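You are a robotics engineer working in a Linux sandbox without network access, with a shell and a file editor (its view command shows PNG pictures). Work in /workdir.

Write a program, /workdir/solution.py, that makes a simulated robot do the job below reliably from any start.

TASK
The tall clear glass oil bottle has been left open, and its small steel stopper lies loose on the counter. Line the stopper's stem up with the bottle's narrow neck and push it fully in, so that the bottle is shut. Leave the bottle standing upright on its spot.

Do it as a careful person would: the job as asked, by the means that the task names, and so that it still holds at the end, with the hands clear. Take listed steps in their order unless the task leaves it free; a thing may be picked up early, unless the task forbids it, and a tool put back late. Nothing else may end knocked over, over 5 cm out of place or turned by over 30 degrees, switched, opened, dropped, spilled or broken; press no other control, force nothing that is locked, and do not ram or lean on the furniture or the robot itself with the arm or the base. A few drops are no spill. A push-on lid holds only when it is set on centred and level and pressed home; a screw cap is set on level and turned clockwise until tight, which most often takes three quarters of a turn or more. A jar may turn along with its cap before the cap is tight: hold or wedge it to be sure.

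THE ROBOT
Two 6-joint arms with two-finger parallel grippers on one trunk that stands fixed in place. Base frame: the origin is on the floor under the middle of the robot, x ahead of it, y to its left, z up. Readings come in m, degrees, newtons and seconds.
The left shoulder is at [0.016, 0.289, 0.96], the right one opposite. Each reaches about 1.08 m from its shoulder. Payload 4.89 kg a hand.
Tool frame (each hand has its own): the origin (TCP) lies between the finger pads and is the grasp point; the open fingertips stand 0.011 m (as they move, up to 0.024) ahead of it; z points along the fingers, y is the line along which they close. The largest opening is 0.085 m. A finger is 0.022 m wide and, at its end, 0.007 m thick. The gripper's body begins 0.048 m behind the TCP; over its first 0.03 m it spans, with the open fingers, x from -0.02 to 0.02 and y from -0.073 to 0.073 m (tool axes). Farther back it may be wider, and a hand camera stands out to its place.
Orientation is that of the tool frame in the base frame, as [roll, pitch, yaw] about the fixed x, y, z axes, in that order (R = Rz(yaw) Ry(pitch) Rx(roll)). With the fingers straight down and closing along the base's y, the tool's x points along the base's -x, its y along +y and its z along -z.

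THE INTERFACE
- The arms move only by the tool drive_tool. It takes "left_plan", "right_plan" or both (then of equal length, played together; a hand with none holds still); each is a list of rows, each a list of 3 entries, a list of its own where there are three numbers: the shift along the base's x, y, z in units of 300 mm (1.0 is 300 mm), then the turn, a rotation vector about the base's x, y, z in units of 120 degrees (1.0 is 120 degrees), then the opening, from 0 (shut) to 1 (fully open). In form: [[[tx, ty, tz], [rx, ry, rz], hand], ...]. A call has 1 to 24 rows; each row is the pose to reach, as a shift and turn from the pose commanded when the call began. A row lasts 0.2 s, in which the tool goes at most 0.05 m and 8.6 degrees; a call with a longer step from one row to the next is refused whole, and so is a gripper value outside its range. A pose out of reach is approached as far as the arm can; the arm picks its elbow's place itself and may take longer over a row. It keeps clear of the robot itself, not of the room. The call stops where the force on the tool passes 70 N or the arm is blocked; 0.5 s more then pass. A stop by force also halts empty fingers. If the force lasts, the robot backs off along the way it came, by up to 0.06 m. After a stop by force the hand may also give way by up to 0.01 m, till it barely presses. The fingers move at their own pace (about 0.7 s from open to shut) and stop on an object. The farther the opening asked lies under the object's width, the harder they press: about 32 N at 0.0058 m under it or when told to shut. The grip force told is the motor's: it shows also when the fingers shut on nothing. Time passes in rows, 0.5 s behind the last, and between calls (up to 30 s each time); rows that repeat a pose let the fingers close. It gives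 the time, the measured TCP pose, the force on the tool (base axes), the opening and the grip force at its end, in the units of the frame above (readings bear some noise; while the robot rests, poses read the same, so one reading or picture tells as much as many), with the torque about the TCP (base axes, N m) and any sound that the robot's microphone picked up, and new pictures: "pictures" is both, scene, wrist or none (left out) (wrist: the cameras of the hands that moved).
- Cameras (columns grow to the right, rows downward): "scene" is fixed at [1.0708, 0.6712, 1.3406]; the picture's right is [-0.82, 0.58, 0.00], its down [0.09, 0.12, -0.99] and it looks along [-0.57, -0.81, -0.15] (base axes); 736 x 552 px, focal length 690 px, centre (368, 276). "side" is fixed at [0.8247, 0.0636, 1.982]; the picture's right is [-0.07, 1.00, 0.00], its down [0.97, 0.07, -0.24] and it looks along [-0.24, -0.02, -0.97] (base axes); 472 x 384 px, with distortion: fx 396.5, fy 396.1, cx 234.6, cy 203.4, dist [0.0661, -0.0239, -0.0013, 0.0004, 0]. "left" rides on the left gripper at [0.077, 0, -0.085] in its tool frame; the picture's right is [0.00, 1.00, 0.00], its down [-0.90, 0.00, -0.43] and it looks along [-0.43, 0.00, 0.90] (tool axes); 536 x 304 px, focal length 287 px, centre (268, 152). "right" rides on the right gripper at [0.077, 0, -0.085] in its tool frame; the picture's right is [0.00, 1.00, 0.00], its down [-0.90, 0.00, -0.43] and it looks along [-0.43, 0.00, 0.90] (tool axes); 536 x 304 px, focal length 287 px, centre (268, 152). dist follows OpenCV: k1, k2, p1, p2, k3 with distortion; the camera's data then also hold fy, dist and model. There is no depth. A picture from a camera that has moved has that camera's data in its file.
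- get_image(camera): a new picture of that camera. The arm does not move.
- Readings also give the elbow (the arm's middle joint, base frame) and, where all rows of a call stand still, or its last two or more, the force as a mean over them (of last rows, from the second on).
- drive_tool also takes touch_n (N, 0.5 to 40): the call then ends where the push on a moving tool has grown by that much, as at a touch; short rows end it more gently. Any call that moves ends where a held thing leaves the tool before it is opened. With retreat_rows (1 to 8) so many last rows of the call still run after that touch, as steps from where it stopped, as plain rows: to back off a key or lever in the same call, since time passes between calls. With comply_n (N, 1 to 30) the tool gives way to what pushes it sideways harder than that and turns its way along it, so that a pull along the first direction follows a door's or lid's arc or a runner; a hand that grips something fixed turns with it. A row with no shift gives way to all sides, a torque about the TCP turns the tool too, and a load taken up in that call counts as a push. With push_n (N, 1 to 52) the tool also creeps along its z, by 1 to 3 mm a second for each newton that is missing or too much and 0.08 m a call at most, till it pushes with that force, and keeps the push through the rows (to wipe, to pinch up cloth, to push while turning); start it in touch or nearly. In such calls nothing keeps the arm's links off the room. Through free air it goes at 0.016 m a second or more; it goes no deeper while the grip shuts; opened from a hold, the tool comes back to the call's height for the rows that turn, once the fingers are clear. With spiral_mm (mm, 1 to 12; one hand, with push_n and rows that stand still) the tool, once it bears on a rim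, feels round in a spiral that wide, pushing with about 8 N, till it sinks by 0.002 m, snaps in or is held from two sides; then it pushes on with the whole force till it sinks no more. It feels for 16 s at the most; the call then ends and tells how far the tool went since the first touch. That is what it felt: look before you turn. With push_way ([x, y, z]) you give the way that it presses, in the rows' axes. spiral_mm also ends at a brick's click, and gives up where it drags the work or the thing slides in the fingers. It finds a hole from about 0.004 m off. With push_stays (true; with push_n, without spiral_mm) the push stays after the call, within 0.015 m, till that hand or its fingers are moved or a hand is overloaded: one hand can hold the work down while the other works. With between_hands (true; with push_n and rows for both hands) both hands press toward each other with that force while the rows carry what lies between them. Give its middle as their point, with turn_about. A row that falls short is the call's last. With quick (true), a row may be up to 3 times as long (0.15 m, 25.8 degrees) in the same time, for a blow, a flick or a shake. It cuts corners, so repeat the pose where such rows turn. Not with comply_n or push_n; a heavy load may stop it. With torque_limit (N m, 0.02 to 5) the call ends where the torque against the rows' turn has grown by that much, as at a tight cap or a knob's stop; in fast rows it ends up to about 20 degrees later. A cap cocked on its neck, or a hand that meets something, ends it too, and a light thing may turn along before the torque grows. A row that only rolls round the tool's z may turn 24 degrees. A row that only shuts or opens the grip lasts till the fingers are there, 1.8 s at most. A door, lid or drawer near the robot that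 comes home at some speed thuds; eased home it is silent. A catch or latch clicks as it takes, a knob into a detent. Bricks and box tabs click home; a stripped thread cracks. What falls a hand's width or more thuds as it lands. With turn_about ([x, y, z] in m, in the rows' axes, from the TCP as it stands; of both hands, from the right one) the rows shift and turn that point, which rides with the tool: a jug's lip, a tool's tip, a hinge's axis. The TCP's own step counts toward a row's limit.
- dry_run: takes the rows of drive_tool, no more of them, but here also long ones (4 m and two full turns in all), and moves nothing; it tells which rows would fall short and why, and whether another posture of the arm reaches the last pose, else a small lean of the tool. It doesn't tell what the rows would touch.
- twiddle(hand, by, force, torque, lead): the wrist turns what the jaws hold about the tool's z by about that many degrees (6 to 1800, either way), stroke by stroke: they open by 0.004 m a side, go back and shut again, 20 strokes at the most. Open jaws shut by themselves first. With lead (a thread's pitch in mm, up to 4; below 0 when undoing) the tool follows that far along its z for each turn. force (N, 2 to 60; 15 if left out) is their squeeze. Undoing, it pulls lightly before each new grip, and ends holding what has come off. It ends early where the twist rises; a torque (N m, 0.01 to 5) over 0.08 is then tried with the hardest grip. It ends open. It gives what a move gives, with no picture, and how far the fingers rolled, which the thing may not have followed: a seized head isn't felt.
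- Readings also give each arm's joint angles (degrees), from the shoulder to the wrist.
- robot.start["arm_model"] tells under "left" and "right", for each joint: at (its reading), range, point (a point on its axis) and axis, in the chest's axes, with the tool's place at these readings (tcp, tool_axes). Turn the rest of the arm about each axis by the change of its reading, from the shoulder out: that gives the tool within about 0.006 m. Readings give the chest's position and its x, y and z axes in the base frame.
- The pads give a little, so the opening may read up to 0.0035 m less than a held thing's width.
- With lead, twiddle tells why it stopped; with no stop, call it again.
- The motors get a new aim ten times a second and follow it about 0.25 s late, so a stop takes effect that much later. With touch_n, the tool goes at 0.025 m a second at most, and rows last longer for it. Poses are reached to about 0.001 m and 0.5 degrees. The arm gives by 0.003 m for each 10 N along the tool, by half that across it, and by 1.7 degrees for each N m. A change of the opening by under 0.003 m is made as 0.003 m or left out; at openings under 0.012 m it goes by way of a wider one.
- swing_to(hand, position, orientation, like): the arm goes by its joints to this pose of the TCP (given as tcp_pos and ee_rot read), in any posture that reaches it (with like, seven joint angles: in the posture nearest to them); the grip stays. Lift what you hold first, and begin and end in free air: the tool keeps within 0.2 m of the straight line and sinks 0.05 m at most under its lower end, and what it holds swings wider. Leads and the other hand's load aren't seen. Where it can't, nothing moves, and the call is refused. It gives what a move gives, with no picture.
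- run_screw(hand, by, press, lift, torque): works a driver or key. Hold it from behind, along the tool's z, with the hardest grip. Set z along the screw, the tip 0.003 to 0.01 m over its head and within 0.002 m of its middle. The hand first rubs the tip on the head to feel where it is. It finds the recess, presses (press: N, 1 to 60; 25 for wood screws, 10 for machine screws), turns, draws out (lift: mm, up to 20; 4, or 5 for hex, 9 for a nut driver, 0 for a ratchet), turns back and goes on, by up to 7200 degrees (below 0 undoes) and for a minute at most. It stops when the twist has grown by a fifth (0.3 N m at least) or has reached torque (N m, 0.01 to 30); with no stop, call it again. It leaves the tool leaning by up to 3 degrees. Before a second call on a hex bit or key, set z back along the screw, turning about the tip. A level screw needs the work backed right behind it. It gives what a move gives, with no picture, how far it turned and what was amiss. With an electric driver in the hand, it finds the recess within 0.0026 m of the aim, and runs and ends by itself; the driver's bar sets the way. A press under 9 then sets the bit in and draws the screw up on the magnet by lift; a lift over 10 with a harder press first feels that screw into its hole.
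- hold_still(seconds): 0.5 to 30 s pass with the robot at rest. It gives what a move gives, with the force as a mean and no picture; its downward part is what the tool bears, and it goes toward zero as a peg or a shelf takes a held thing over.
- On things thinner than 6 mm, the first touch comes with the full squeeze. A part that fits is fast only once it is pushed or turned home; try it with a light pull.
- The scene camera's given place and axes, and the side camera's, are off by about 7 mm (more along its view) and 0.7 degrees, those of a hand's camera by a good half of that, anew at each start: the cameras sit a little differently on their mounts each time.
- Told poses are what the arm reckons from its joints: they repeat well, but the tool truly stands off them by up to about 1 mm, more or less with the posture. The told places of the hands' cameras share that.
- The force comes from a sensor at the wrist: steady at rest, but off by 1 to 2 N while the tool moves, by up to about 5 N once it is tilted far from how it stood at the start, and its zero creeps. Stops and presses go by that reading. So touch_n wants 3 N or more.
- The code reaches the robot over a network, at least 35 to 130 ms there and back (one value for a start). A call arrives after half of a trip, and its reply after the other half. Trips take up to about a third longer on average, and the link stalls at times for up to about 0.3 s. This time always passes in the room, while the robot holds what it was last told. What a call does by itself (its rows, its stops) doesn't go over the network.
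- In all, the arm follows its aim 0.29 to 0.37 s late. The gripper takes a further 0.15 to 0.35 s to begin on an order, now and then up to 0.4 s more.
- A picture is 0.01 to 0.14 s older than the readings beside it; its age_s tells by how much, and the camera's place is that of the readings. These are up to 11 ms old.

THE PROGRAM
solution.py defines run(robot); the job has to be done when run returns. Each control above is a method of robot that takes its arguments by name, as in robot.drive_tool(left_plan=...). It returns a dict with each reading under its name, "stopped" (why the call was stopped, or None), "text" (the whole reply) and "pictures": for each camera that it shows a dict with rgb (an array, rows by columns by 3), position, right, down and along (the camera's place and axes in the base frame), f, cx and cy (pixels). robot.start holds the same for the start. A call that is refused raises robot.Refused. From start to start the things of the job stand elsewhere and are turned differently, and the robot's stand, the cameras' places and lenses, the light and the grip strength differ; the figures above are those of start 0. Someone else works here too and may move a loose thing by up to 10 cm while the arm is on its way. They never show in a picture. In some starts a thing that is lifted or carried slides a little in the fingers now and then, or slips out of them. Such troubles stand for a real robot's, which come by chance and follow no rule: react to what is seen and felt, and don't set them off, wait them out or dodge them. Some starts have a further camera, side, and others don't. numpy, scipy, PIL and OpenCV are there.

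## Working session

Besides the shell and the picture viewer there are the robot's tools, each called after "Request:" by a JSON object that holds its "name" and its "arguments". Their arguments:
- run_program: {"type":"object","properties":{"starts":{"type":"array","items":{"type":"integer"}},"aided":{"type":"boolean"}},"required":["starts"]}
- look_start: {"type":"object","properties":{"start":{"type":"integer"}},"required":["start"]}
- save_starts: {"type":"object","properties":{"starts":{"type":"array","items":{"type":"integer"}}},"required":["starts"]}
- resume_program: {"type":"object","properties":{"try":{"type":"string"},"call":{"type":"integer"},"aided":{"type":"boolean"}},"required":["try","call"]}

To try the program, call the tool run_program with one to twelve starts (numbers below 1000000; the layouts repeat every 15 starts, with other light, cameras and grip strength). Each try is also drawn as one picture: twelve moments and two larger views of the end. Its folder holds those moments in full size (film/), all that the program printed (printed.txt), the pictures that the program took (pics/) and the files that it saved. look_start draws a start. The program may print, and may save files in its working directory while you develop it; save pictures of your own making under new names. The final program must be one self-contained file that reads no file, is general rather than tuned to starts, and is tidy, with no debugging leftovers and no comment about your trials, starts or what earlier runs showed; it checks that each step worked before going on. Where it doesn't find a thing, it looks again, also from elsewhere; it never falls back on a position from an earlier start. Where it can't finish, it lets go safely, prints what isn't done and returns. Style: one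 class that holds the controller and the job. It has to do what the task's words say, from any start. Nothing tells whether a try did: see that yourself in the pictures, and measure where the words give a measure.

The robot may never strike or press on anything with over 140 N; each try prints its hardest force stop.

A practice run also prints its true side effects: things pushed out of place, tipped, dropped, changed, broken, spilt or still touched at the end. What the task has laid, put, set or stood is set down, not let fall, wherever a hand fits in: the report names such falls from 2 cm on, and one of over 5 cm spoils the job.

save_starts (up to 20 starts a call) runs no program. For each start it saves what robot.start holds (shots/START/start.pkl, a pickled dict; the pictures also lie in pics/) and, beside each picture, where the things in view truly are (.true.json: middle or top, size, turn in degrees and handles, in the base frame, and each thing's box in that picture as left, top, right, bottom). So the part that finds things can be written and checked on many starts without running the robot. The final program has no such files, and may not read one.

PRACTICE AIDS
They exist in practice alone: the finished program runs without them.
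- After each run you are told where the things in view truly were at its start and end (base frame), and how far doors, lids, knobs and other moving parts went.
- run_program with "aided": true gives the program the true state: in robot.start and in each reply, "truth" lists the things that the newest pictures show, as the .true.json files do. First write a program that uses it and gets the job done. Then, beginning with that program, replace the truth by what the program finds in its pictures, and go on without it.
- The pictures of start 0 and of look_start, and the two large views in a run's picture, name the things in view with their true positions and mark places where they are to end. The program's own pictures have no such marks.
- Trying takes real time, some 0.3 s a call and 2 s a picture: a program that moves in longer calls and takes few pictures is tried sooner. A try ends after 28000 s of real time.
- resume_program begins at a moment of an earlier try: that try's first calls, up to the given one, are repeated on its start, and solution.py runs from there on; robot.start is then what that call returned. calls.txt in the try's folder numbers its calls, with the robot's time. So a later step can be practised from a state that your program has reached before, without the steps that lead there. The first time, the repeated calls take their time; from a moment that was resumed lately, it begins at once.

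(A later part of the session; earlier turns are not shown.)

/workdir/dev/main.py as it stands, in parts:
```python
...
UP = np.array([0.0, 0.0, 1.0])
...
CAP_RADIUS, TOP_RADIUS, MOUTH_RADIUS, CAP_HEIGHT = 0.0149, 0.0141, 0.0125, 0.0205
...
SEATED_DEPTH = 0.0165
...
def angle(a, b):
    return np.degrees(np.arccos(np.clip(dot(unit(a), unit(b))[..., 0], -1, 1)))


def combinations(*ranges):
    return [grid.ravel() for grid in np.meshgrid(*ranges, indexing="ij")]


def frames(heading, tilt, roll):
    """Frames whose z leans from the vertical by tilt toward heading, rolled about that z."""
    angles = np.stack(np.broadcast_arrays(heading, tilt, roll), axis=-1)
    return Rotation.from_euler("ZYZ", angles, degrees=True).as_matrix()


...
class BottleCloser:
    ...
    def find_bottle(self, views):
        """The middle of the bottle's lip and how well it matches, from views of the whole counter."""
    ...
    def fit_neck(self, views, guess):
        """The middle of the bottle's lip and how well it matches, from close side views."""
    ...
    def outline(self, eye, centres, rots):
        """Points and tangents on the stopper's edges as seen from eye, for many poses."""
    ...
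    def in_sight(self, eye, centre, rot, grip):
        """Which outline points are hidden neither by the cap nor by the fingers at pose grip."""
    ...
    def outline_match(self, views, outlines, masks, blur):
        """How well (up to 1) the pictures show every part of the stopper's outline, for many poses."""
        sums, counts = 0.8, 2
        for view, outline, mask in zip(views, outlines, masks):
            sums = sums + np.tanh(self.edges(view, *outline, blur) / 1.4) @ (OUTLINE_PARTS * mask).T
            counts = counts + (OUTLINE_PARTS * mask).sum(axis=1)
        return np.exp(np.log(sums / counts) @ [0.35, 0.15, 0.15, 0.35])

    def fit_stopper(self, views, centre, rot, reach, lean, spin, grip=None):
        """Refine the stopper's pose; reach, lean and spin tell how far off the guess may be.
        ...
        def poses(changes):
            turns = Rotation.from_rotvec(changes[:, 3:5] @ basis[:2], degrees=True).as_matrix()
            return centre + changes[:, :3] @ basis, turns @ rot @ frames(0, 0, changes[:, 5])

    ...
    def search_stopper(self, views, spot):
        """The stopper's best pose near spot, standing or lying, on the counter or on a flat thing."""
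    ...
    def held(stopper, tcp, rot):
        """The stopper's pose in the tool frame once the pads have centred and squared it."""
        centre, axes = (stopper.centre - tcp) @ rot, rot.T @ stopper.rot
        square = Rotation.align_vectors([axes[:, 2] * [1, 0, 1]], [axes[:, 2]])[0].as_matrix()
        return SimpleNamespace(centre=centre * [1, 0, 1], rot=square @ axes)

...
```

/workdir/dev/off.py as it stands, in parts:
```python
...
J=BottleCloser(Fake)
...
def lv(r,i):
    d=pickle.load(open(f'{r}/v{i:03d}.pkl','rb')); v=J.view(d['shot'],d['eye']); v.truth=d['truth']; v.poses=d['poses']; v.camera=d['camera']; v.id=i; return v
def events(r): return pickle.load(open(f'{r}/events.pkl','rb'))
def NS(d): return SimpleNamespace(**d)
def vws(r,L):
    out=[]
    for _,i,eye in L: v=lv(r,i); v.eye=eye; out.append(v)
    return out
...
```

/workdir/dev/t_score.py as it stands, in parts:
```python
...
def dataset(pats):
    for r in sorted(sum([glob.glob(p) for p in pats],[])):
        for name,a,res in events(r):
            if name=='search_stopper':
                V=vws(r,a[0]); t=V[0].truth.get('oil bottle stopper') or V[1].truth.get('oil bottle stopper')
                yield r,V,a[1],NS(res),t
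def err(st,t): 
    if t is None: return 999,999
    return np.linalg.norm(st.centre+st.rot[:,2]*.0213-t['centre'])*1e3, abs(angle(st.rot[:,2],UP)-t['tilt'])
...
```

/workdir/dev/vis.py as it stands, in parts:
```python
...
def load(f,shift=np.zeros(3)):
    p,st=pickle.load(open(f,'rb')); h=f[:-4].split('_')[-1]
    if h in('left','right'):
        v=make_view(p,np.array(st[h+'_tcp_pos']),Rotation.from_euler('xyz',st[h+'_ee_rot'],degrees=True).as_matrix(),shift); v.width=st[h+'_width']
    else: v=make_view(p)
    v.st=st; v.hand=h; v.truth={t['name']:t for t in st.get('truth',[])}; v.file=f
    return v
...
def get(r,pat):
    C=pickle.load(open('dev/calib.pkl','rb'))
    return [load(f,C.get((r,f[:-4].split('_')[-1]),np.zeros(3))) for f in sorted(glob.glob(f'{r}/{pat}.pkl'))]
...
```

```bash
cd /workdir; cat > dev/z.py <<'E'
from t_score import *
def inhand(W,tcp,rot,held):
    fits=[J.fit_stopper(W,tcp+rot@(held.centre*[1,0,1]+sl),rot@held.rot,.003,6,30,(tcp,rot)) for sl in ([0,0,0],[0,0,.007],[.006,0,.002],[-.006,0,.002])]
    return max(fits,key=lambda f:f.score),[round(f.score,2) for f in fits]
def on(W,l):
    fits = [J.fit_stopper(W, l + (CAP_HEIGHT / 2 - depth) * UP, frames(0, 0, spin), 0.002, 3, 60) for depth, spin in zip(*combinations([SEATED_DEPTH, 0.008], [0, 120, 240]))]
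    f=max(fits,key=lambda f:f.score); return f'{f.score:.2f} d{(l[2]-f.centre[2]+CAP_HEIGHT/2)*1e3:.1f} t{angle(f.rot[:,2],UP):.0f}'
if sys.argv[1]=='0':
  for s in range(16,28):
    r=f'runs/015_start{s}'; ids,hand,held,lip,pokes=pickle.load(open(r+'/exp.pkl','rb')); held=NS(held)
    W=[lv(r,5),lv(r,6)]; tcp,rot=W[0].poses[hand]; m=tcp+rot@(held.centre-held.rot[:,2]*CAP_HEIGHT/2)
    l,sc=J.fit_neck(W,lip*[1,1,0]+[.003,.002,1.182])
    h0=NS([x for x in events(r) if x[0]=='pick'][0][2][1]); f,ss=inhand(W,tcp,rot,h0); m2=f.centre-f.rot[:,2]*CAP_HEIGHT/2
    o=''
    if len(glob.glob(r+'/v016.pkl')): o='ON '+on([lv(r,15),lv(r,16)],l)+' BARE '+on(W,l)
    print(s,len(pokes),pokes[-1][:2]*1e3,'need',((l-m2)-(lip-m))[:2]*1e3,'y',((f.centre-tcp)@rot)[1].round(4),'tilt',angle(f.rot[:,2],UP).round(1),W[0].truth['oil bottle stopper']['tilt'],np.array(ss),o)
else:
  for r in [f'runs/017_start{s}' for s in (9,2,6,10)]:
    last=[]
    for name,a,res in events(r):
        if name=='fit_stopper': last.append((a,res))
        if name=='fit_neck': lip=res[0]
        if name=='measure':
            a=last[-4][0]; tcp,rot=a[6]; W=vws(r,a[0]); h=J.held(SimpleNamespace(centre=a[1],rot=a[2]),tcp,rot); f,ss=inhand(W,tcp,rot,h)
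            T=W[1].truth; b=np.array(T['glass oil bottle']['centre']); t=T['oil bottle stopper']
            print(r[5:],(f.centre+f.rot[:,2]*.0213-lip-(t['centre']-b))[:2]*1e3,angle(f.rot[:,2],UP).round(),t['tilt'],np.array(ss))
  for r,V,spot,st0,t in dataset(['runs/015_*']):
    st=J.search_stopper(V,spot); v=lv(r,4); a=J.fit_stopper([v],st.centre,st.rot,.003,2,10); b=J.fit_stopper([v],st.centre+[.02,.02,0],st.rot,.003,2,10);c=J.fit_stopper([v],st.centre+[.05,0,0],st.rot,.003,2,10)
    print(r[-2:],round(st.score,2),np.array(err(st,t)),'again',round(a.score,2),'moved',round(b.score,2),round(c.score,2))
E
python3 dev/z.py 0 > /tmp/a.txt & python3 dev/z.py 1 > /tmp/b.txt; wait; cat /tmp/a.txt /tmp/b.txt
```

```text
16 8 [2.39 0.86] need [0.23 0.89] y -0.0016 tilt 0.4 2 [0.57 0.56 0.56 0.55] ON 0.48 d16.9 t1 BARE 0.29 d16.6 t13
17 1 [ 0.32 -1.34] need [ 0.52 -0.04] y 0.0005 tilt 2.0 2 [0.68 0.68 0.68 0.68] ON 0.53 d16.4 t2 BARE 0.31 d18.4 t9
18 1 [ 0.05 -0.94] need [0.67 0.32] y -0.0001 tilt 2.0 2 [0.67 0.67 0.67 0.67] ON 0.52 d17.0 t2 BARE 0.33 d19.2 t7
19 1 [ 0.1  -0.73] need [-0.2  -0.22] y -0.0003 tilt 1.4 2 [0.65 0.66 0.67 0.64] ON 0.54 d16.7 t2 BARE 0.35 d19.9 t4
20 14 [1.6  0.09] need [0.7 2.1] y 0.0007 tilt 2.8 4 [0.66 0.64 0.64 0.64] 
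21 1 [-0.01 -0.4 ] need [0.1  0.43] y 0.0014 tilt 0.7 2 [0.7 0.7 0.7 0.7] ON 0.49 d16.9 t1 BARE 0.32 d19.9 t8
22 1 [ 0.22 -0.31] need [-0.19  0.1 ] y -0.0005 tilt 3.2 3 [0.68 0.64 0.68 0.67] ON 0.47 d16.1 t2 BARE 0.26 d18.2 t8
23 1 [-0.14 -0.6 ] need [-0.47 -0.38] y 0.0012 tilt 0.9 1 [0.65 0.64 0.58 0.66] ON 0.53 d17.0 t1 BARE 0.32 d18.3 t15
24 1 [-0.11 -0.46] need [-0.12  0.2 ] y 0.0003 tilt 0.6 1 [0.67 0.66 0.67 0.66] ON 0.56 d16.6 t1 BARE 0.34 d20.0 t3
25 1 [-0.29  0.22] need [0.52 0.16] y 0.0015 tilt 5.2 6 [0.66 0.65 0.66 0.66] ON 0.57 d16.5 t1 BARE 0.33 d19.9 t4
26 1 [0.59 0.53] need [0.06 0.3 ] y 0.001 tilt 0.9 0 [0.66 0.66 0.66 0.67] ON 0.51 d17.7 t1 BARE 0.31 d-1.5 t12
27 14 [ 1.15 -0.33] need [ 0.17 -0.16] y 0.0001 tilt 0.8 1 [0.67 0.66 0.67 0.67] 
017_start9 [0.48 2.98] 0.0 0 [0.65 0.64 0.65 0.63]
017_start9 [-2.01  1.36] 0.0 0 [0.59 0.57 0.58 0.55]
017_start9 [-0.48  0.7 ] 1.0 0 [0.57 0.57 0.63 0.61]
017_start2 [-0.01  0.16] 4.0 2 [0.56 0.55 0.52 0.55]
017_start6 [-1.33 -1.37] 3.0 3 [0.52 0.51 0.53 0.51]
017_start10 [-0.51 -2.19] 7.0 6 [0.6  0.6  0.59 0.59]
017_start10 [ 0.04 -2.15] 2.0 0 [0.59 0.59 0.62 0.59]
16 0.42 [2.46 3.19] again 0.49 moved 0.16 0.11
17 0.43 [2.53 1.5 ] again 0.48 moved 0.14 0.1
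18 0.41 [2.8  0.72] again 0.49 moved 0.15 0.11
19 0.44 [2.01 0.21] again 0.55 moved 0.14 0.12
20 0.47 [1.8  2.34] again 0.48 moved 0.14 0.09
21 0.43 [2.16 1.24] again 0.51 moved 0.15 0.11
22 0.43 [4.42 0.73] again 0.53 moved 0.13 0.11
23 0.45 [1.34 1.45] again 0.53 moved 0.15 0.23
24 0.41 [0.65 0.87] again 0.52 moved 0.15 0.11
25 0.46 [3.94 1.08] again 0.52 moved 0.15 0.11
26 0.44 [2.67 0.52] again 0.49 moved 0.17 0.12
27 0.44 [1.64 1.03] again 0.5 moved 0.17 0.11
```

```bash
cd /workdir; cat > dev/z.py <<'E'
from t_score import *
D=list(dataset(['runs/01[567]_*'])); out=[]
for r,V,spot,st0,t in D[int(sys.argv[1])::2]:
    if r.endswith('start8') and V[0].id>22: continue
    st=J.search_stopper(V,spot); e=err(st,t)
    C=st.centre+.012*frames(np.arange(0,360,20),90,0)[:,:,2]; R=np.broadcast_to(st.rot,(len(C),3,3))
    bg=J.outline_match(V,[J.outline(v.eye,C,R) for v in V],[J.in_sight(v.eye,st.centre,st.rot,None) for v in V],.8).mean()
    print(e[0]<14 and e[1]<12,f'{st.score-bg:.2f} {st.score:.2f} {bg:.2f}',r[5:],V[0].id,t and t['tilt'],flush=True)
E
python3 dev/z.py 0 > /tmp/a.txt & python3 dev/z.py 1 > /tmp/b.txt; wait; sort /tmp/a.txt /tmp/b.txt | head -30
```

```text
False 0.12 0.32 0.19 017_start1 15 None
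False 0.13 0.26 0.13 017_start1 31 None
False 0.13 0.29 0.16 017_start1 52 None
False 0.15 0.30 0.15 017_start1 25 None
False 0.16 0.31 0.15 017_start1 20 None
False 0.16 0.33 0.17 017_start1 47 None
False 0.19 0.37 0.18 017_start1 42 None
False 0.20 0.27 0.08 017_start1 36 None
False 0.20 0.29 0.09 017_start1 10 None
False 0.20 0.33 0.13 017_start4 42 104
False 0.20 0.33 0.13 017_start4 47 104
False 0.22 0.34 0.12 017_start4 32 104
False 0.22 0.34 0.12 017_start4 37 104
True 0.23 0.41 0.19 017_start3 44 80
True 0.28 0.40 0.11 017_start9 4 0
True 0.28 0.41 0.12 015_start24 2 0
True 0.29 0.41 0.12 015_start18 2 0
True 0.29 0.41 0.12 016_start7 4 0
True 0.29 0.42 0.13 015_start16 2 0
True 0.29 0.43 0.14 017_start8 9 115
True 0.30 0.42 0.12 017_start10 9 90
True 0.31 0.43 0.11 015_start17 2 0
True 0.31 0.43 0.12 015_start21 2 0
True 0.31 0.44 0.13 015_start19 2 0
True 0.31 0.47 0.16 017_start6 9 116
True 0.32 0.43 0.11 015_start22 2 0
True 0.32 0.43 0.11 017_start8 4 0
True 0.32 0.43 0.12 017_start10 4 0
True 0.32 0.44 0.12 015_start27 2 0
True 0.32 0.45 0.14 017_start4 24 115
```

```bash
cd /workdir; grep -n -B3 -A3 "^pic 2[6-9] \|^pic 30 " runs/017_start4/log.txt | grep -E "drive|pic|likel" | cut -c1-220 | tail -22; grep -n "fell\|short" runs/017_start4/calls.txt | head; tail -n +1 runs/017_start4/calls.txt | sed -n 112,122p | cut -c1-200; cat > dev/z.py <<'E'
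from off import *
for r in sorted(glob.glob('runs/01[67]_*')):
    o=[]
    for f in sorted(glob.glob(r+'/v0*.pkl'))[:26]:
        d=pickle.load(open(f,'rb'))
        if d['eye'][2]>1.3 and len(o)<6 and int(f[-7:-4])>3:
            v=lv(r,int(f[-7:-4])); l,sc=J.find_bottle([v]); t=v.truth.get('glass oil bottle')
            o.append(f'{sc:.2f}/{np.linalg.norm((l-t["centre"])[:2])*1e3:.0f}' if t else f'{sc:.2f}/none')
    print(r[5:],*o)
E
python3 dev/z.py
```

```text
129- drive left 12  262.5 [0.6537, 0.2104, 1.3013] [-179.7, 24.3, 142.2] F [0.5, -1.1, -0.5] w 0.085  
130- drive right 16  266.4 [0.9108, -0.1824, 1.1793] [138.0, 0.9, 125.7] F [-3.5, -0.3, -1.8] w 0.085  
131- drive right 16  270.3 [1.0484, -0.1638, 0.9744] [-179.7, -59.8, 34.7] F [-3.1, -0.8, -2.6] w 0.085  
132:pic 26 right [ 1.0179 -0.1823  1.0817] [ 0.4595  0.3242 -0.8269] [([0.923, 0.187, 1.048], -172.0, 0), ([1.078, -0.121, 0.922], 56.0, 115)]
135- drive right 12 {'touch_n': 5} 273.8 [1.0837, -0.1367, 0.9469] [179.6, -59.8, 35.4] F [-1.1, -0.5, -0.3] w 0.0853 stopped in row 12 (right hand): the force on the tool changed by as mu 
141- drive left 1  282.7 [0.6537, 0.2103, 1.3014] [-179.8, 24.3, 142.2] F [0.0, -0.8, -0.2] w 0.085  
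142- drive right 16  286.6 [0.9003, -0.1855, 1.1802] [137.5, 1.3, 125.8] F [-2.0, -0.8, -3.3] w 0.0853  
143- drive right 16  290.6 [0.6524, -0.2076, 1.3019] [180.0, 24.5, -141.8] F [-0.8, 0.2, -1.4] w 0.0853  
144:pic 27 left [0.5647 0.2744 1.3419] [ 0.6009 -0.471  -0.6458] [([0.923, 0.187, 1.048], -172.0, 0)]
145:pic 28 right [ 0.5718 -0.2744  1.3472] [ 0.6029  0.4727 -0.6427] [([0.923, 0.187, 1.048], -172.0, 0)]
147-likeliest_spot ((v27 v28) (v2 v3) ()) -> [ 1.056 -0.336  0.929] [0.1s]
148- drive left 1  292.1 [0.6536, 0.2102, 1.3014] [-179.8, 24.3, 142.2] F [0.1, -0.6, -0.7] w 0.085  
149- drive right 15  295.9 [1.0171, -0.3208, 1.0059] [-153.1, 4.6, -125.4] F [0.0, 1.3, 0.4] w 0.0853  
150:pic 29 right [ 0.9405 -0.3676  1.0755] [ 0.6174  0.1648 -0.7692] [([0.923, 0.187, 1.048], -172.0, 0), ([1.089, -0.106, 0.926], -37.0, 104)]
151- drive right 16  300.5 [1.0251, -0.3462, 1.0028] [156.9, 11.4, 143.9] F [-2.2, 0.5, -0.7] w 0.0853  
152- drive right 16  304.4 [1.0275, -0.3831, 1.0166] [172.8, -44.2, 66.0] F [-3.7, 9.5, 31.3] w 0.0853  
153- drive right 14  307.9 [0.8702, -0.2703, 1.1788] [149.9, -1.9, 140.5] F [-1.5, -0.5, -1.6] w 0.0853  
154- drive left 1  308.9 [0.653, 0.2103, 1.3014] [-179.8, 24.3, 142.2] F [0.5, -1.1, -0.5] w 0.085  
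155- drive right 14  312.4 [0.6528, -0.2077, 1.3024] [180.0, 24.7, -141.9] F [-1.4, -0.2, -2.1] w 0.0853  
156:pic 30 left [0.5641 0.2748 1.3422] [ 0.6007 -0.4712 -0.6459] [([0.923, 0.187, 1.048], -172.0, 0)]
157-pic 31 right [ 0.5717 -0.275   1.3473] [ 0.6034  0.4738 -0.6414] [([0.923, 0.187, 1.048], -172.0, 0)]
159-likeliest_spot ((v30 v31) (v2 v3) ()) -> [ 1.056 -0.336  0.929] [0.1s]
112 295.9 s drive_tool
113 295.9 s get_image
114 300.5 s drive_tool
115 304.4 s drive_tool
116 307.9 s drive_tool
117 308.9 s drive_tool
118 312.4 s drive_tool
119 312.4 s get_image
120 312.5 s get_image
121 313.9 s drive_tool
122 317.7 s drive_tool
016_start0 0.80/18
016_start20 0.75/49 0.85/29 0.81/21 0.76/22
016_start27 0.81/35
016_start45 0.83/18
016_start5 0.77/14
016_start7 0.87/4
017_start1 0.88/3 0.88/18 0.89/7 0.90/15 0.88/4 0.89/8
017_start10 0.97/4 0.94/3 0.87/8
017_start2 0.83/11 0.84/9 0.33/246 0.84/12 0.83/9 0.80/3
017_start3 0.86/5 0.88/12 0.87/9 0.86/11 0.86/10 0.87/8
017_start4 0.84/2 0.84/15 0.84/10 0.86/2 0.85/8 0.83/5
017_start6 0.93/9 0.89/9 0.92/9 0.93/11 0.88/3 0.71/4
017_start8 0.93/3 0.93/12 0.93/17 0.94/6 0.93/25 0.88/22
017_start9 0.96/4 0.95/12 0.93/11
```

```bash
cd /workdir; ls; ls dev; wc -l dev/main.py
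```

```text
dev
pics
runs
shots
solution.py
start0
base0.py
base1.py
build.sh
calib.pkl
cam.py
e1.py
e2.py
e3.py
e4.py
e5.py
e6.py
e7.py
e8.py
e9.py
kin.py
lv.py
main.py
main_v1.py
mont.py
off.py
right.png
scene.png
side.png
t_bot.py
t_cov.py
t_fing.py
t_geo.py
t_meas.py
t_neck.py
t_plan.py
t_score.py
t_search.py
t_side.py
v.py
vis.py
vis0.py
wrap.py
z.png
z.py
z2.png
936 dev/main.py
```

```bash
cd /workdir; sed -n 1,420p dev/main.py
```

```text
"""Shut the oil bottle: pick up its steel stopper, line it up with the neck and press it home.

One hand carries the stopper; the other hand's camera watches stopper and neck from the side.
Things are found by fitting their outlines to the pictures. Lengths are in m, angles in degrees.
"""
from types import SimpleNamespace

import cv2
import numpy as np
from scipy.spatial.distance import cdist
from scipy.spatial.transform import Rotation

OTHER = {"left": "right", "right": "left"}
INWARD = {"left": -1, "right": 1}
UP = np.array([0.0, 0.0, 1.0])

# The counter: its height, and the part of it that is searched.
COUNTER = 0.914
COUNTER_X = (0.62, 1.30)
COUNTER_Y = (-0.60, 0.60)

# The bottle: radius over height, and the steel ring under its lip.
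BOTTLE_HEIGHT = 0.268
NECK_RADIUS = 0.0117
BOTTLE_PROFILE = ([0.0, 0.14, 0.202, BOTTLE_HEIGHT], [0.030, 0.030, NECK_RADIUS, NECK_RADIUS])
RING_RADIUS, RING_DROP = 0.0145, 0.021

# The stopper: a hollow cap with a bent spout. Its frame lies in the middle of the cap, with z
# toward the spout and x the way the spout bends.
CAP_RADIUS, TOP_RADIUS, MOUTH_RADIUS, CAP_HEIGHT = 0.0149, 0.0141, 0.0125, 0.0205
SPOUT_RADIUS = 0.00285
SPOUT = np.array([[0, 0, CAP_HEIGHT / 2], [0, 0, 0.0318], [0.0084, 0, 0.0518]])
OUTLINE_PARTS = np.repeat(np.eye(4), [36, 10, 10, 26], axis=1)  # near rim, far rim, sides, spout
SEATED_DEPTH = 0.0165
HOVER = 0.025

# The hand.
FULL_OPENING = 0.085
READY = 0.65
FINGER_REACH, FINGER_HALF_WIDTH = 0.024, 0.011
FINGER_BALLS = 5
SHOULDER, ARM_REACH = np.array([0.016, 0.289]), 1.08

ATTEMPTS = 10


def unit(vectors):
    return vectors / np.maximum(np.linalg.norm(vectors, axis=-1, keepdims=True), 1e-9)


def dot(a, b):
    return np.sum(a * b, axis=-1, keepdims=True)


def angle(a, b):
    return np.degrees(np.arccos(np.clip(dot(unit(a), unit(b))[..., 0], -1, 1)))


def combinations(*ranges):
    return [grid.ravel() for grid in np.meshgrid(*ranges, indexing="ij")]


def frames(heading, tilt, roll):
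    """Frames whose z leans from the vertical by tilt toward heading, rolled about that z."""
    angles = np.stack(np.broadcast_arrays(heading, tilt, roll), axis=-1)
    return Rotation.from_euler("ZYZ", angles, degrees=True).as_matrix()


def climb(score, start, spread, rounds=8, count=160):
    """Maximise a score that rates many guesses at once (cross-entropy method)."""
    rng = np.random.default_rng(0)
    best = mean = np.array(start, float)
    cov = np.diag(np.square(spread))
    for _ in range(rounds):
        guesses = rng.multivariate_normal(mean, cov, count, method="eigh", check_valid="ignore")
        guesses[0] = best
        scores = score(guesses)
        elite = guesses[np.argsort(-scores)[:count // 8]]
        cov = 0.3 * cov + 0.7 * (elite - mean).T @ (elite - mean) / len(elite)
        best, mean = elite[0], elite.mean(axis=0)
    return best, scores.max()


class BottleCloser:
    """The controller and the job. A step that doesn't work out raises RuntimeError."""

    def __init__(self, robot):
        self.robot = robot
        self.state = robot.start
        self.opening = dict.fromkeys(OTHER, 1.0)
        self.lens = {}
        for hand in OTHER:
            picture, (tcp, rot) = robot.start["pictures"][hand], self.pose(hand)
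            axes = np.array([picture["right"], picture["down"], picture["along"]]).T
            self.lens[hand] = SimpleNamespace(
                place=(picture["position"] - tcp) @ rot, axes=rot.T @ axes, error=np.zeros(3))
        self.lip = None
        self.stations = {}
        self.first_views = []
        self.free_spot = None
        self.tried = []
        self.grip = None
        self.seating = None
        self.pressed_home = False

    # ---------------------------------------------------------------- arm model

    def pose(self, hand, state=None):
        state = state or self.state
        rot = Rotation.from_euler("xyz", state[f"{hand}_ee_rot"], degrees=True)
        return np.array(state[f"{hand}_tcp_pos"]), rot.as_matrix()

    def joints(self, hand):
        return np.array(self.state[f"{hand}_joint angles"])

    def limits(self, hand):
        """The joints' ranges, less a margin, with the elbow and the wrist never stretched."""
        low, high = np.array(self.robot.start["arm_model"][hand]["range"]).T
        low, high = np.minimum(low + 4, high), np.maximum(high - 4, low)
        low[3], low[5], high[5] = 14, 14, 166
        return low, high

    def chain(self, hand, joints):
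        """The tool's place and axes, and the joints' points and axes, for many postures."""
        start = self.robot.start
        model = start["arm_model"][hand]
        rot = np.tile(np.transpose(start["chest axes"]), (len(joints), 1, 1))
        origin = np.array(start["chest position"])
        points, axes = [], []
        for point, axis, turn in zip(model["point"], model["axis"], (joints - model["at"]).T):
            points.append(origin + rot @ point)
            axes.append(rot @ axis)
            rot = rot @ Rotation.from_rotvec(np.outer(turn, axis), degrees=True).as_matrix()
            origin = points[-1] - rot @ point
        return (origin + rot @ model["tcp"], rot @ np.transpose(model["tool_axes"]),
                np.stack(points, axis=1), np.stack(axes, axis=1))

    def solve(self, hand, tcps, rots):
        """Postures for many tool poses, and which of them are truly reached."""
        low, high = self.limits(hand)
        joints = np.tile([20.0, 25, 0, 80, 130, 90, 0], (len(tcps), 1))
        for _ in range(16):
            tcp, rot, points, axes = self.chain(hand, joints)
            error = np.hstack([tcps - tcp, 0.3 * (rots[:, :, 2] - rot[:, :, 2])])
            rates = np.concatenate([np.cross(axes, tcp[:, None] - points),
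                                    0.3 * np.cross(axes, rot[:, None, :, 2])], axis=2)
            normal = rates @ rates.transpose(0, 2, 1) + 1e-4 * np.eye(7)
            step = np.degrees(np.linalg.solve(normal, rates @ error[..., None])[..., 0])
            step /= np.maximum(1, np.abs(step).max(axis=1, keepdims=True) / 25)
            joints = np.clip(joints + step, low, high)
        roll = Rotation.from_matrix(rots @ rot.transpose(0, 2, 1)).as_rotvec(degrees=True)
        joints[:, 6] += dot(roll, axes[:, 6])[:, 0]
        return joints, (np.linalg.norm(error, axis=1) < 1e-3) & (np.abs(joints[:, 6]) < high[6])

    def balls(self, hand, joints, opening):
        """Balls that cover the fingers (they come first), the rest of the hand and the arm."""
        half = opening * FULL_OPENING / 2
        tool = [(0, 0, 0.010, 0.018)]
        for y, z, radius in ((half + 0.002, 0.010, 0.013), (half + 0.004, -0.012, 0.014),
                             (half / 2 + 0.028, -0.038, 0.018), (half / 4 + 0.045, -0.068, 0.020),
                             (0.022, -0.072, 0.024)):
            tool += [(0, y, z, radius), (0, -y, z, radius)]
        tool += [(0, 0, z, 0.042) for z in (-0.11, -0.15, -0.19)]
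        tool += [(0.08, 0, -0.10, 0.032), (0.05, 0, -0.11, 0.02), (0, 0, -0.242, 0.058)]
        tool = np.array(tool)
        tcp, rot, points, _ = self.chain(hand, joints)
        centres = [tcp[:, None] + tool[:, :3] @ rot.transpose(0, 2, 1)]
        for a, b, count in ((3, 4, 6), (4, 5, 2), (5, 6, 1)):
            share = np.arange(count)[:, None] / count
            centres.append(points[:, None, a] * (1 - share) + points[:, None, b] * share)
        return np.concatenate(centres, axis=1), np.r_[tool[:, 3], np.full(9, 0.058)]

    def gaps(self, hand, joints, opening):
        """Free room round each ball: to the counter, to the bottle and to the other arm."""
        centres, radii = self.balls(hand, joints, opening)
        level = COUNTER + (BOTTLE_HEIGHT if self.lip is None else 0)
        counter = np.maximum(centres[..., 2] - level, COUNTER_X[0] - centres[..., 0])
        bottle = np.ones_like(counter)
        if self.lip is not None:
            offset = centres - self.lip
            glass = np.interp(offset[..., 2] + BOTTLE_HEIGHT - radii / 2, *BOTTLE_PROFILE)
            aside = np.maximum(np.linalg.norm(offset[..., :2], axis=-1) - glass, 0)
            bottle = np.hypot(aside, np.maximum(offset[..., 2], 0))
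        other = OTHER[hand]
        theirs, their_radii = self.balls(other, self.joints(other)[None], self.opening[other])
        arm = (cdist(centres.reshape(-1, 3), theirs[0]) - their_radii).min(axis=1) - 0.01
        return np.stack([counter, bottle, arm.reshape(counter.shape)], axis=-1) - radii[:, None]

    # ---------------------------------------------------------------- motion

    def drive(self, hand, rows, **options):
        """Play rows of shift and turn; tell whether they ran to their end."""
        plan = [[(shift / 0.3).tolist(), (turn / 120).tolist(), self.opening[hand]]
                for shift, turn in rows]
        self.state = self.robot.drive_tool(**{f"{hand}_plan": plan}, **options)
        return not self.state["stopped"]

    def shift(self, hand, offset, turn=np.zeros(3), step=0.02, **options):
        count = int(max(np.linalg.norm(offset) / step, np.linalg.norm(turn) / 4)) + 1
        shares = np.linspace(0, 1, min(count, 24) + 1)[1:]
        return self.drive(hand, [(offset * s, turn * s) for s in shares], **options)

    def move(self, hand, tcp, rot, **options):
        """Go straight to a pose near by."""
        now, now_rot = self.pose(hand)
        turn = Rotation.from_matrix(rot @ now_rot.T).as_rotvec(degrees=True)
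        return self.shift(hand, tcp - now, turn, **options)

    def set_fingers(self, hand, opening):
        self.opening[hand] = opening
        self.shift(hand, np.zeros(3))

    def route(self, hand, goal):
        """A short curve through joint space from the present posture to goal that stays clear."""
        start, opening = self.joints(hand), self.opening[hand]
        low, high = self.limits(hand)

        def curves(bends, count):
            t = np.linspace(0, 1, count)[:, None]
            first = np.clip((2 * start + goal) / 3 + bends[:, :7], low, high)[:, None]
            second = np.clip((start + 2 * goal) / 3 + bends[:, 7:], low, high)[:, None]
            return (1 - t) ** 3 * start + 3 * t * (1 - t) * ((1 - t) * first + t * second) + t ** 3 * goal

        def room(paths):
            gaps = self.gaps(hand, paths.reshape(-1, 7), opening)
            return gaps.min(axis=1).reshape(len(paths), -1, 3)

        wanted = np.minimum([0.04, 0.025, 0.025], room(np.array([[start, goal]]))[0].min(axis=0))

        def merit(bends):
            paths = curves(bends, 24)
            tcps = self.chain(hand, paths.reshape(-1, 7))[0].reshape(len(paths), -1, 3)
            length = np.linalg.norm(np.diff(tcps, axis=1), axis=2).sum(axis=1)
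            lack = np.maximum(wanted - room(paths), 0).sum(axis=2)
            return -length - 3e-4 * np.linalg.norm(bends, axis=1) - 30 * lack.max(axis=1) - lack.sum(axis=1)

        for spread in (0, 10, 25, 45):
            bends = np.zeros(14)
            if spread:
                bends = climb(merit, bends, np.full(14, spread), rounds=10, count=128)[0]
            path = curves(bends[None], 300)
            if np.all(room(path)[0].min(axis=0) > wanted - np.maximum(0.25 * wanted, 0.003)):
                return path[0]
        raise RuntimeError(f"there is no clear way for the {hand} arm")

    def travel(self, hand, goal, step=0.035):
        """Take the arm through free air to the posture goal."""
        tcps, rots, _, _ = self.chain(hand, self.route(hand, goal))
        turns = Rotation.from_matrix(rots[1:] @ rots[:-1].transpose(0, 2, 1)).magnitude()
        rows = np.cumsum(np.maximum(np.linalg.norm(np.diff(tcps, axis=0), axis=1) / step,
                                    np.degrees(turns) / 6))
        marks = 1 + np.searchsorted(rows, np.linspace(0, rows[-1], int(rows[-1]) + 2)[1:])
        for part in np.array_split(marks, (len(marks) + 23) // 24):
            now, now_rot = self.pose(hand)
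            turns = Rotation.from_matrix(rots[part] @ now_rot.T).as_rotvec(degrees=True)
            if not self.drive(hand, zip(tcps[part] - now, turns)):
                raise RuntimeError(f"the {hand} arm was {self.state['stopped']}")
        if np.linalg.norm(self.pose(hand)[0] - tcps[-1]) > 0.01:
            raise RuntimeError(f"the {hand} arm fell short of its goal")

    def aim_camera(self, hand, target, heading, dip, distance, unlike=None):
        """Point a hand's camera at target from as near the wanted direction as the arm allows.

        With unlike, the direction has to differ from that of an earlier view.
        """
        headings, dips, distances, rolls = combinations(
            heading + np.arange(-50, 51, 10), dip + np.arange(-20, 21, 10),
            distance * np.array([1, 1.2, 1.5]), np.arange(0, 360, 45))
        cameras = frames(headings, 90 + dips, rolls)
        sights = cameras[:, :, 2]
        rots = cameras @ self.lens[hand].axes.T
        eyes = target - distances[:, None] * sights
        joints, usable = self.solve(hand, eyes - rots @ self.lens[hand].place, rots)
        usable &= self.gaps(hand, joints, self.opening[hand]).min(axis=(1, 2)) > 0.02
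        if unlike is not None:
            usable &= angle(sights, target - unlike.eye) > 28
        if self.lip is not None and np.linalg.norm((target - self.lip)[:2]) > 0.035:
            line = eyes[:, None] + np.linspace(0, 1, 30)[:, None] * (target - eyes)[:, None] - self.lip
            usable &= ~np.any((np.linalg.norm(line[..., :2], axis=2) < 0.045) & (line[..., 2] < 0), axis=1)
        cost = (np.abs(headings - heading) + 1.5 * np.abs(dips - dip) + 80 * (distances / distance - 1)
                + 15 * np.abs(np.cos(np.radians(rolls))) + 0.05 * np.abs(joints - self.joints(hand)).max(axis=1))
        if not usable.any():
            raise RuntimeError(f"the {hand} camera can't get a view")
        self.travel(hand, joints[usable][cost[usable].argmin()])

    def look_twice(self, hand, target, headings, dips, distance):
        """Two pictures of target from different directions, by the same hand."""
        views = [None]
        for heading, dip in zip(headings, dips):
            self.aim_camera(hand, target, INWARD[hand] * heading, dip, distance, unlike=views[-1])
            views.append(self.picture(hand))
        return views[1:]

    # ---------------------------------------------------------------- pictures

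    def picture(self, camera):
        shot = self.robot.get_image(camera=camera)["pictures"][camera]
        return self.view(shot, shot["position"] + self.pose(camera)[1] @ self.lens[camera].error)

    @staticmethod
    def view(shot, eye):
        tone = np.log(shot["rgb"].astype(np.float32) + 20)
        green = cv2.GaussianBlur(tone[..., 1] - (tone[..., 0] + tone[..., 2]) / 2, (0, 0), 0.8)
        return SimpleNamespace(
            rgb=shot["rgb"], tone=tone, green=green, slopes={}, eye=eye, dist=shot.get("dist"),
            axes=np.array([shot["right"], shot["down"], shot["along"]]),
            focal=np.array([shot["f"], shot.get("fy", shot["f"])]),
            centre=np.array([shot["cx"], shot["cy"]]) - 0.5)

    @staticmethod
    def project(view, points):
        local = (points - view.eye) @ view.axes.T
        flat = local[..., :2] / np.maximum(local[..., 2:], 1e-3)
        if view.dist is not None:
            square = np.minimum(dot(flat, flat), 1.5)
            flat = flat * (1 + view.dist[0] * square + view.dist[1] * square ** 2)
        return (view.centre + view.focal * flat).astype(np.float32)

    @staticmethod
    def sample(image, pixels):
        return cv2.remap(image, pixels, None, cv2.INTER_LINEAR)

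    def edges(self, view, points, tangents, blur):
        """How strongly the picture shows an edge at each point, running along its tangent."""
        if blur not in view.slopes:
            smooth = cv2.GaussianBlur(view.tone, (0, 0), blur)
            view.slopes[blur] = [cv2.Sobel(smooth, cv2.CV_32F, *order, scale=blur / 8)
                                 for order in ((1, 0), (0, 1))]
        pixels = self.project(view, points)
        way = unit(self.project(view, points + 1e-3 * tangents) - pixels)
        dx, dy = (self.sample(slope, pixels) for slope in view.slopes[blur])
        across = np.linalg.norm(dx * way[..., 1:] - dy * way[..., :1], axis=-1)
        along = np.linalg.norm(dx * way[..., :1] + dy * way[..., 1:], axis=-1)
        return np.log1p(np.maximum(across - along, 0) / 0.05)

    @staticmethod
    def tube(eye, starts, ends, radius, count):
        """Points and tangents on the two outlines of many cylinders."""
        axis = unit(ends - starts)[:, None]
        middles = starts[:, None] + np.linspace(0.12, 0.88, count)[:, None] * (ends - starts)[:, None]
        toward = eye - middles - dot(eye - middles, axis) * axis
        lean = np.minimum(radius / np.linalg.norm(toward, axis=-1, keepdims=True), 0.9)
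        side = np.cross(axis, unit(toward)) * np.sqrt(1 - lean ** 2)
        points = np.concatenate([middles + radius * (lean * unit(toward) + sign * side)
                                 for sign in (1, -1)], axis=1)
        return points, np.broadcast_to(axis, points.shape)

    @staticmethod
    def hoop(eye, centres, axes, radius, span, count):
        """Points and tangents on many circles, up to span degrees from their nearest points."""
        near = unit(eye - centres - dot(eye - centres, axes) * axes)[:, None]
        side = np.cross(axes[:, None], near)
        turn = np.radians(np.linspace(-span, span, count))[:, None]
        return (centres[:, None] + radius * (np.cos(turn) * near + np.sin(turn) * side),
                np.cos(turn) * side - np.sin(turn) * near)

    def calibrate(self, hand, views):
        """Find how far a camera sits off its told place, from the open finger pads it shows.

        views holds pairs of a picture and the tool's pose at it.
        """
        x, inner, outer, front, rear = 0.0106, 0.0429, 0.04965, 0.0083, -0.02615
        lines = [((x, inner, rear), (x, inner, front), 14), ((x, outer, rear), (x, outer, front), 8),
                 ((x, inner, front), (x, outer, front), 5), ((x, inner, rear), (x, outer, rear), 6),
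                 ((-0.0112, inner, -0.018), (-0.0112, inner, 0.007), 6),
                 ((-0.0072, inner, 0.0111), (0.0076, inner, 0.0111), 5)]
        points = np.concatenate([np.linspace(a, b, count + 2)[1:-1] for a, b, count in lines])
        tangents = np.concatenate([[unit(np.subtract(b, a))] * count for a, b, count in lines])
        points, tangents = (np.vstack([v, v * [1, -1, 1]]) for v in (points, tangents))

        def match(errors, blur):
            return np.mean([self.edges(view, tcp + (points - errors[:, None]) @ rot.T, tangents @ rot.T, blur)
                            for view, (tcp, rot) in views], axis=(0, 2))

        error, _ = climb(lambda errors: match(errors, 2.0), np.zeros(3), [0.0035] * 3, count=400)
        error, score = climb(lambda errors: match(errors, 0.8), error, [0.0006] * 3)
        if score > 0.8:
            self.lens[hand].error = error

    # ---------------------------------------------------------------- the bottle in pictures

    def tint_step(self, view, points, outward, most):
        """How much greener it is, on average, just inside the points than just outside them."""
        inside, outside = (self.sample(view.green, self.project(view, points + way))
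                           for way in (-outward, outward))
        return np.clip(inside - outside, -most, most).mean(axis=1)

    def glass_match(self, views, lips, band, lowest=0.01):
        """How well (up to 1) the tint of the glass fills the bottle's outline, for many places."""
        heights = np.linspace(lowest, BOTTLE_HEIGHT - 0.003, 24)
        radii = np.interp(heights, *BOTTLE_PROFILE)[:, None]
        axis = lips[:, None] + (heights[:, None] - BOTTLE_HEIGHT) * UP
        steps = []
        for view in views:
            side = unit(np.cross(UP, lips - view.eye))[:, None]
            steps += [self.tint_step(view, axis + radii * way, band * way, 0.08) for way in (side, -side)]
        return np.mean(steps, axis=0) / 0.08

    def find_bottle(self, views):
        """The middle of the bottle's lip and how well it matches, from views of the whole counter."""
        lips = np.column_stack(combinations(np.arange(*COUNTER_X, 0.006), np.arange(*COUNTER_Y, 0.006),
                                            [COUNTER + BOTTLE_HEIGHT]))
        scores = self.glass_match(views, lips, 0.007)
        lip, _ = climb(lambda guesses: self.glass_match(views, guesses, 0.003),
                       lips[scores.argmax()], [0.004, 0.004, 0])
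        return lip, scores.max()

    def fit_neck(self, views, guess):
        """The middle of the bottle's lip and how well it matches, from close side views."""
        def match(lips, band, blur):
            up, score = np.broadcast_to(UP, lips.shape), 0
            for view in views:
                lip = self.hoop(view.eye, lips, up, NECK_RADIUS, 75, 8)
                walls = self.tube(view.eye, lips - 0.05 * UP, lips, NECK_RADIUS, 10)
                ring = [self.hoop(view.eye, lips - (RING_DROP + edge) * UP, up, RING_RADIUS, 75, 8)
                        for edge in (-0.001, 0.001)]
                outward = unit((walls[0] - lips[:, None]) * [1, 1, 0])
                score += self.edges(view, *map(np.hstack, zip(lip, walls, *ring)), blur).mean(axis=1)
                score += 4 * self.tint_step(view, lip[0], 3 * band * UP, 0.08)
                score += 6 * self.tint_step(view, walls[0], 0.7 * band * outward, 0.3)
```

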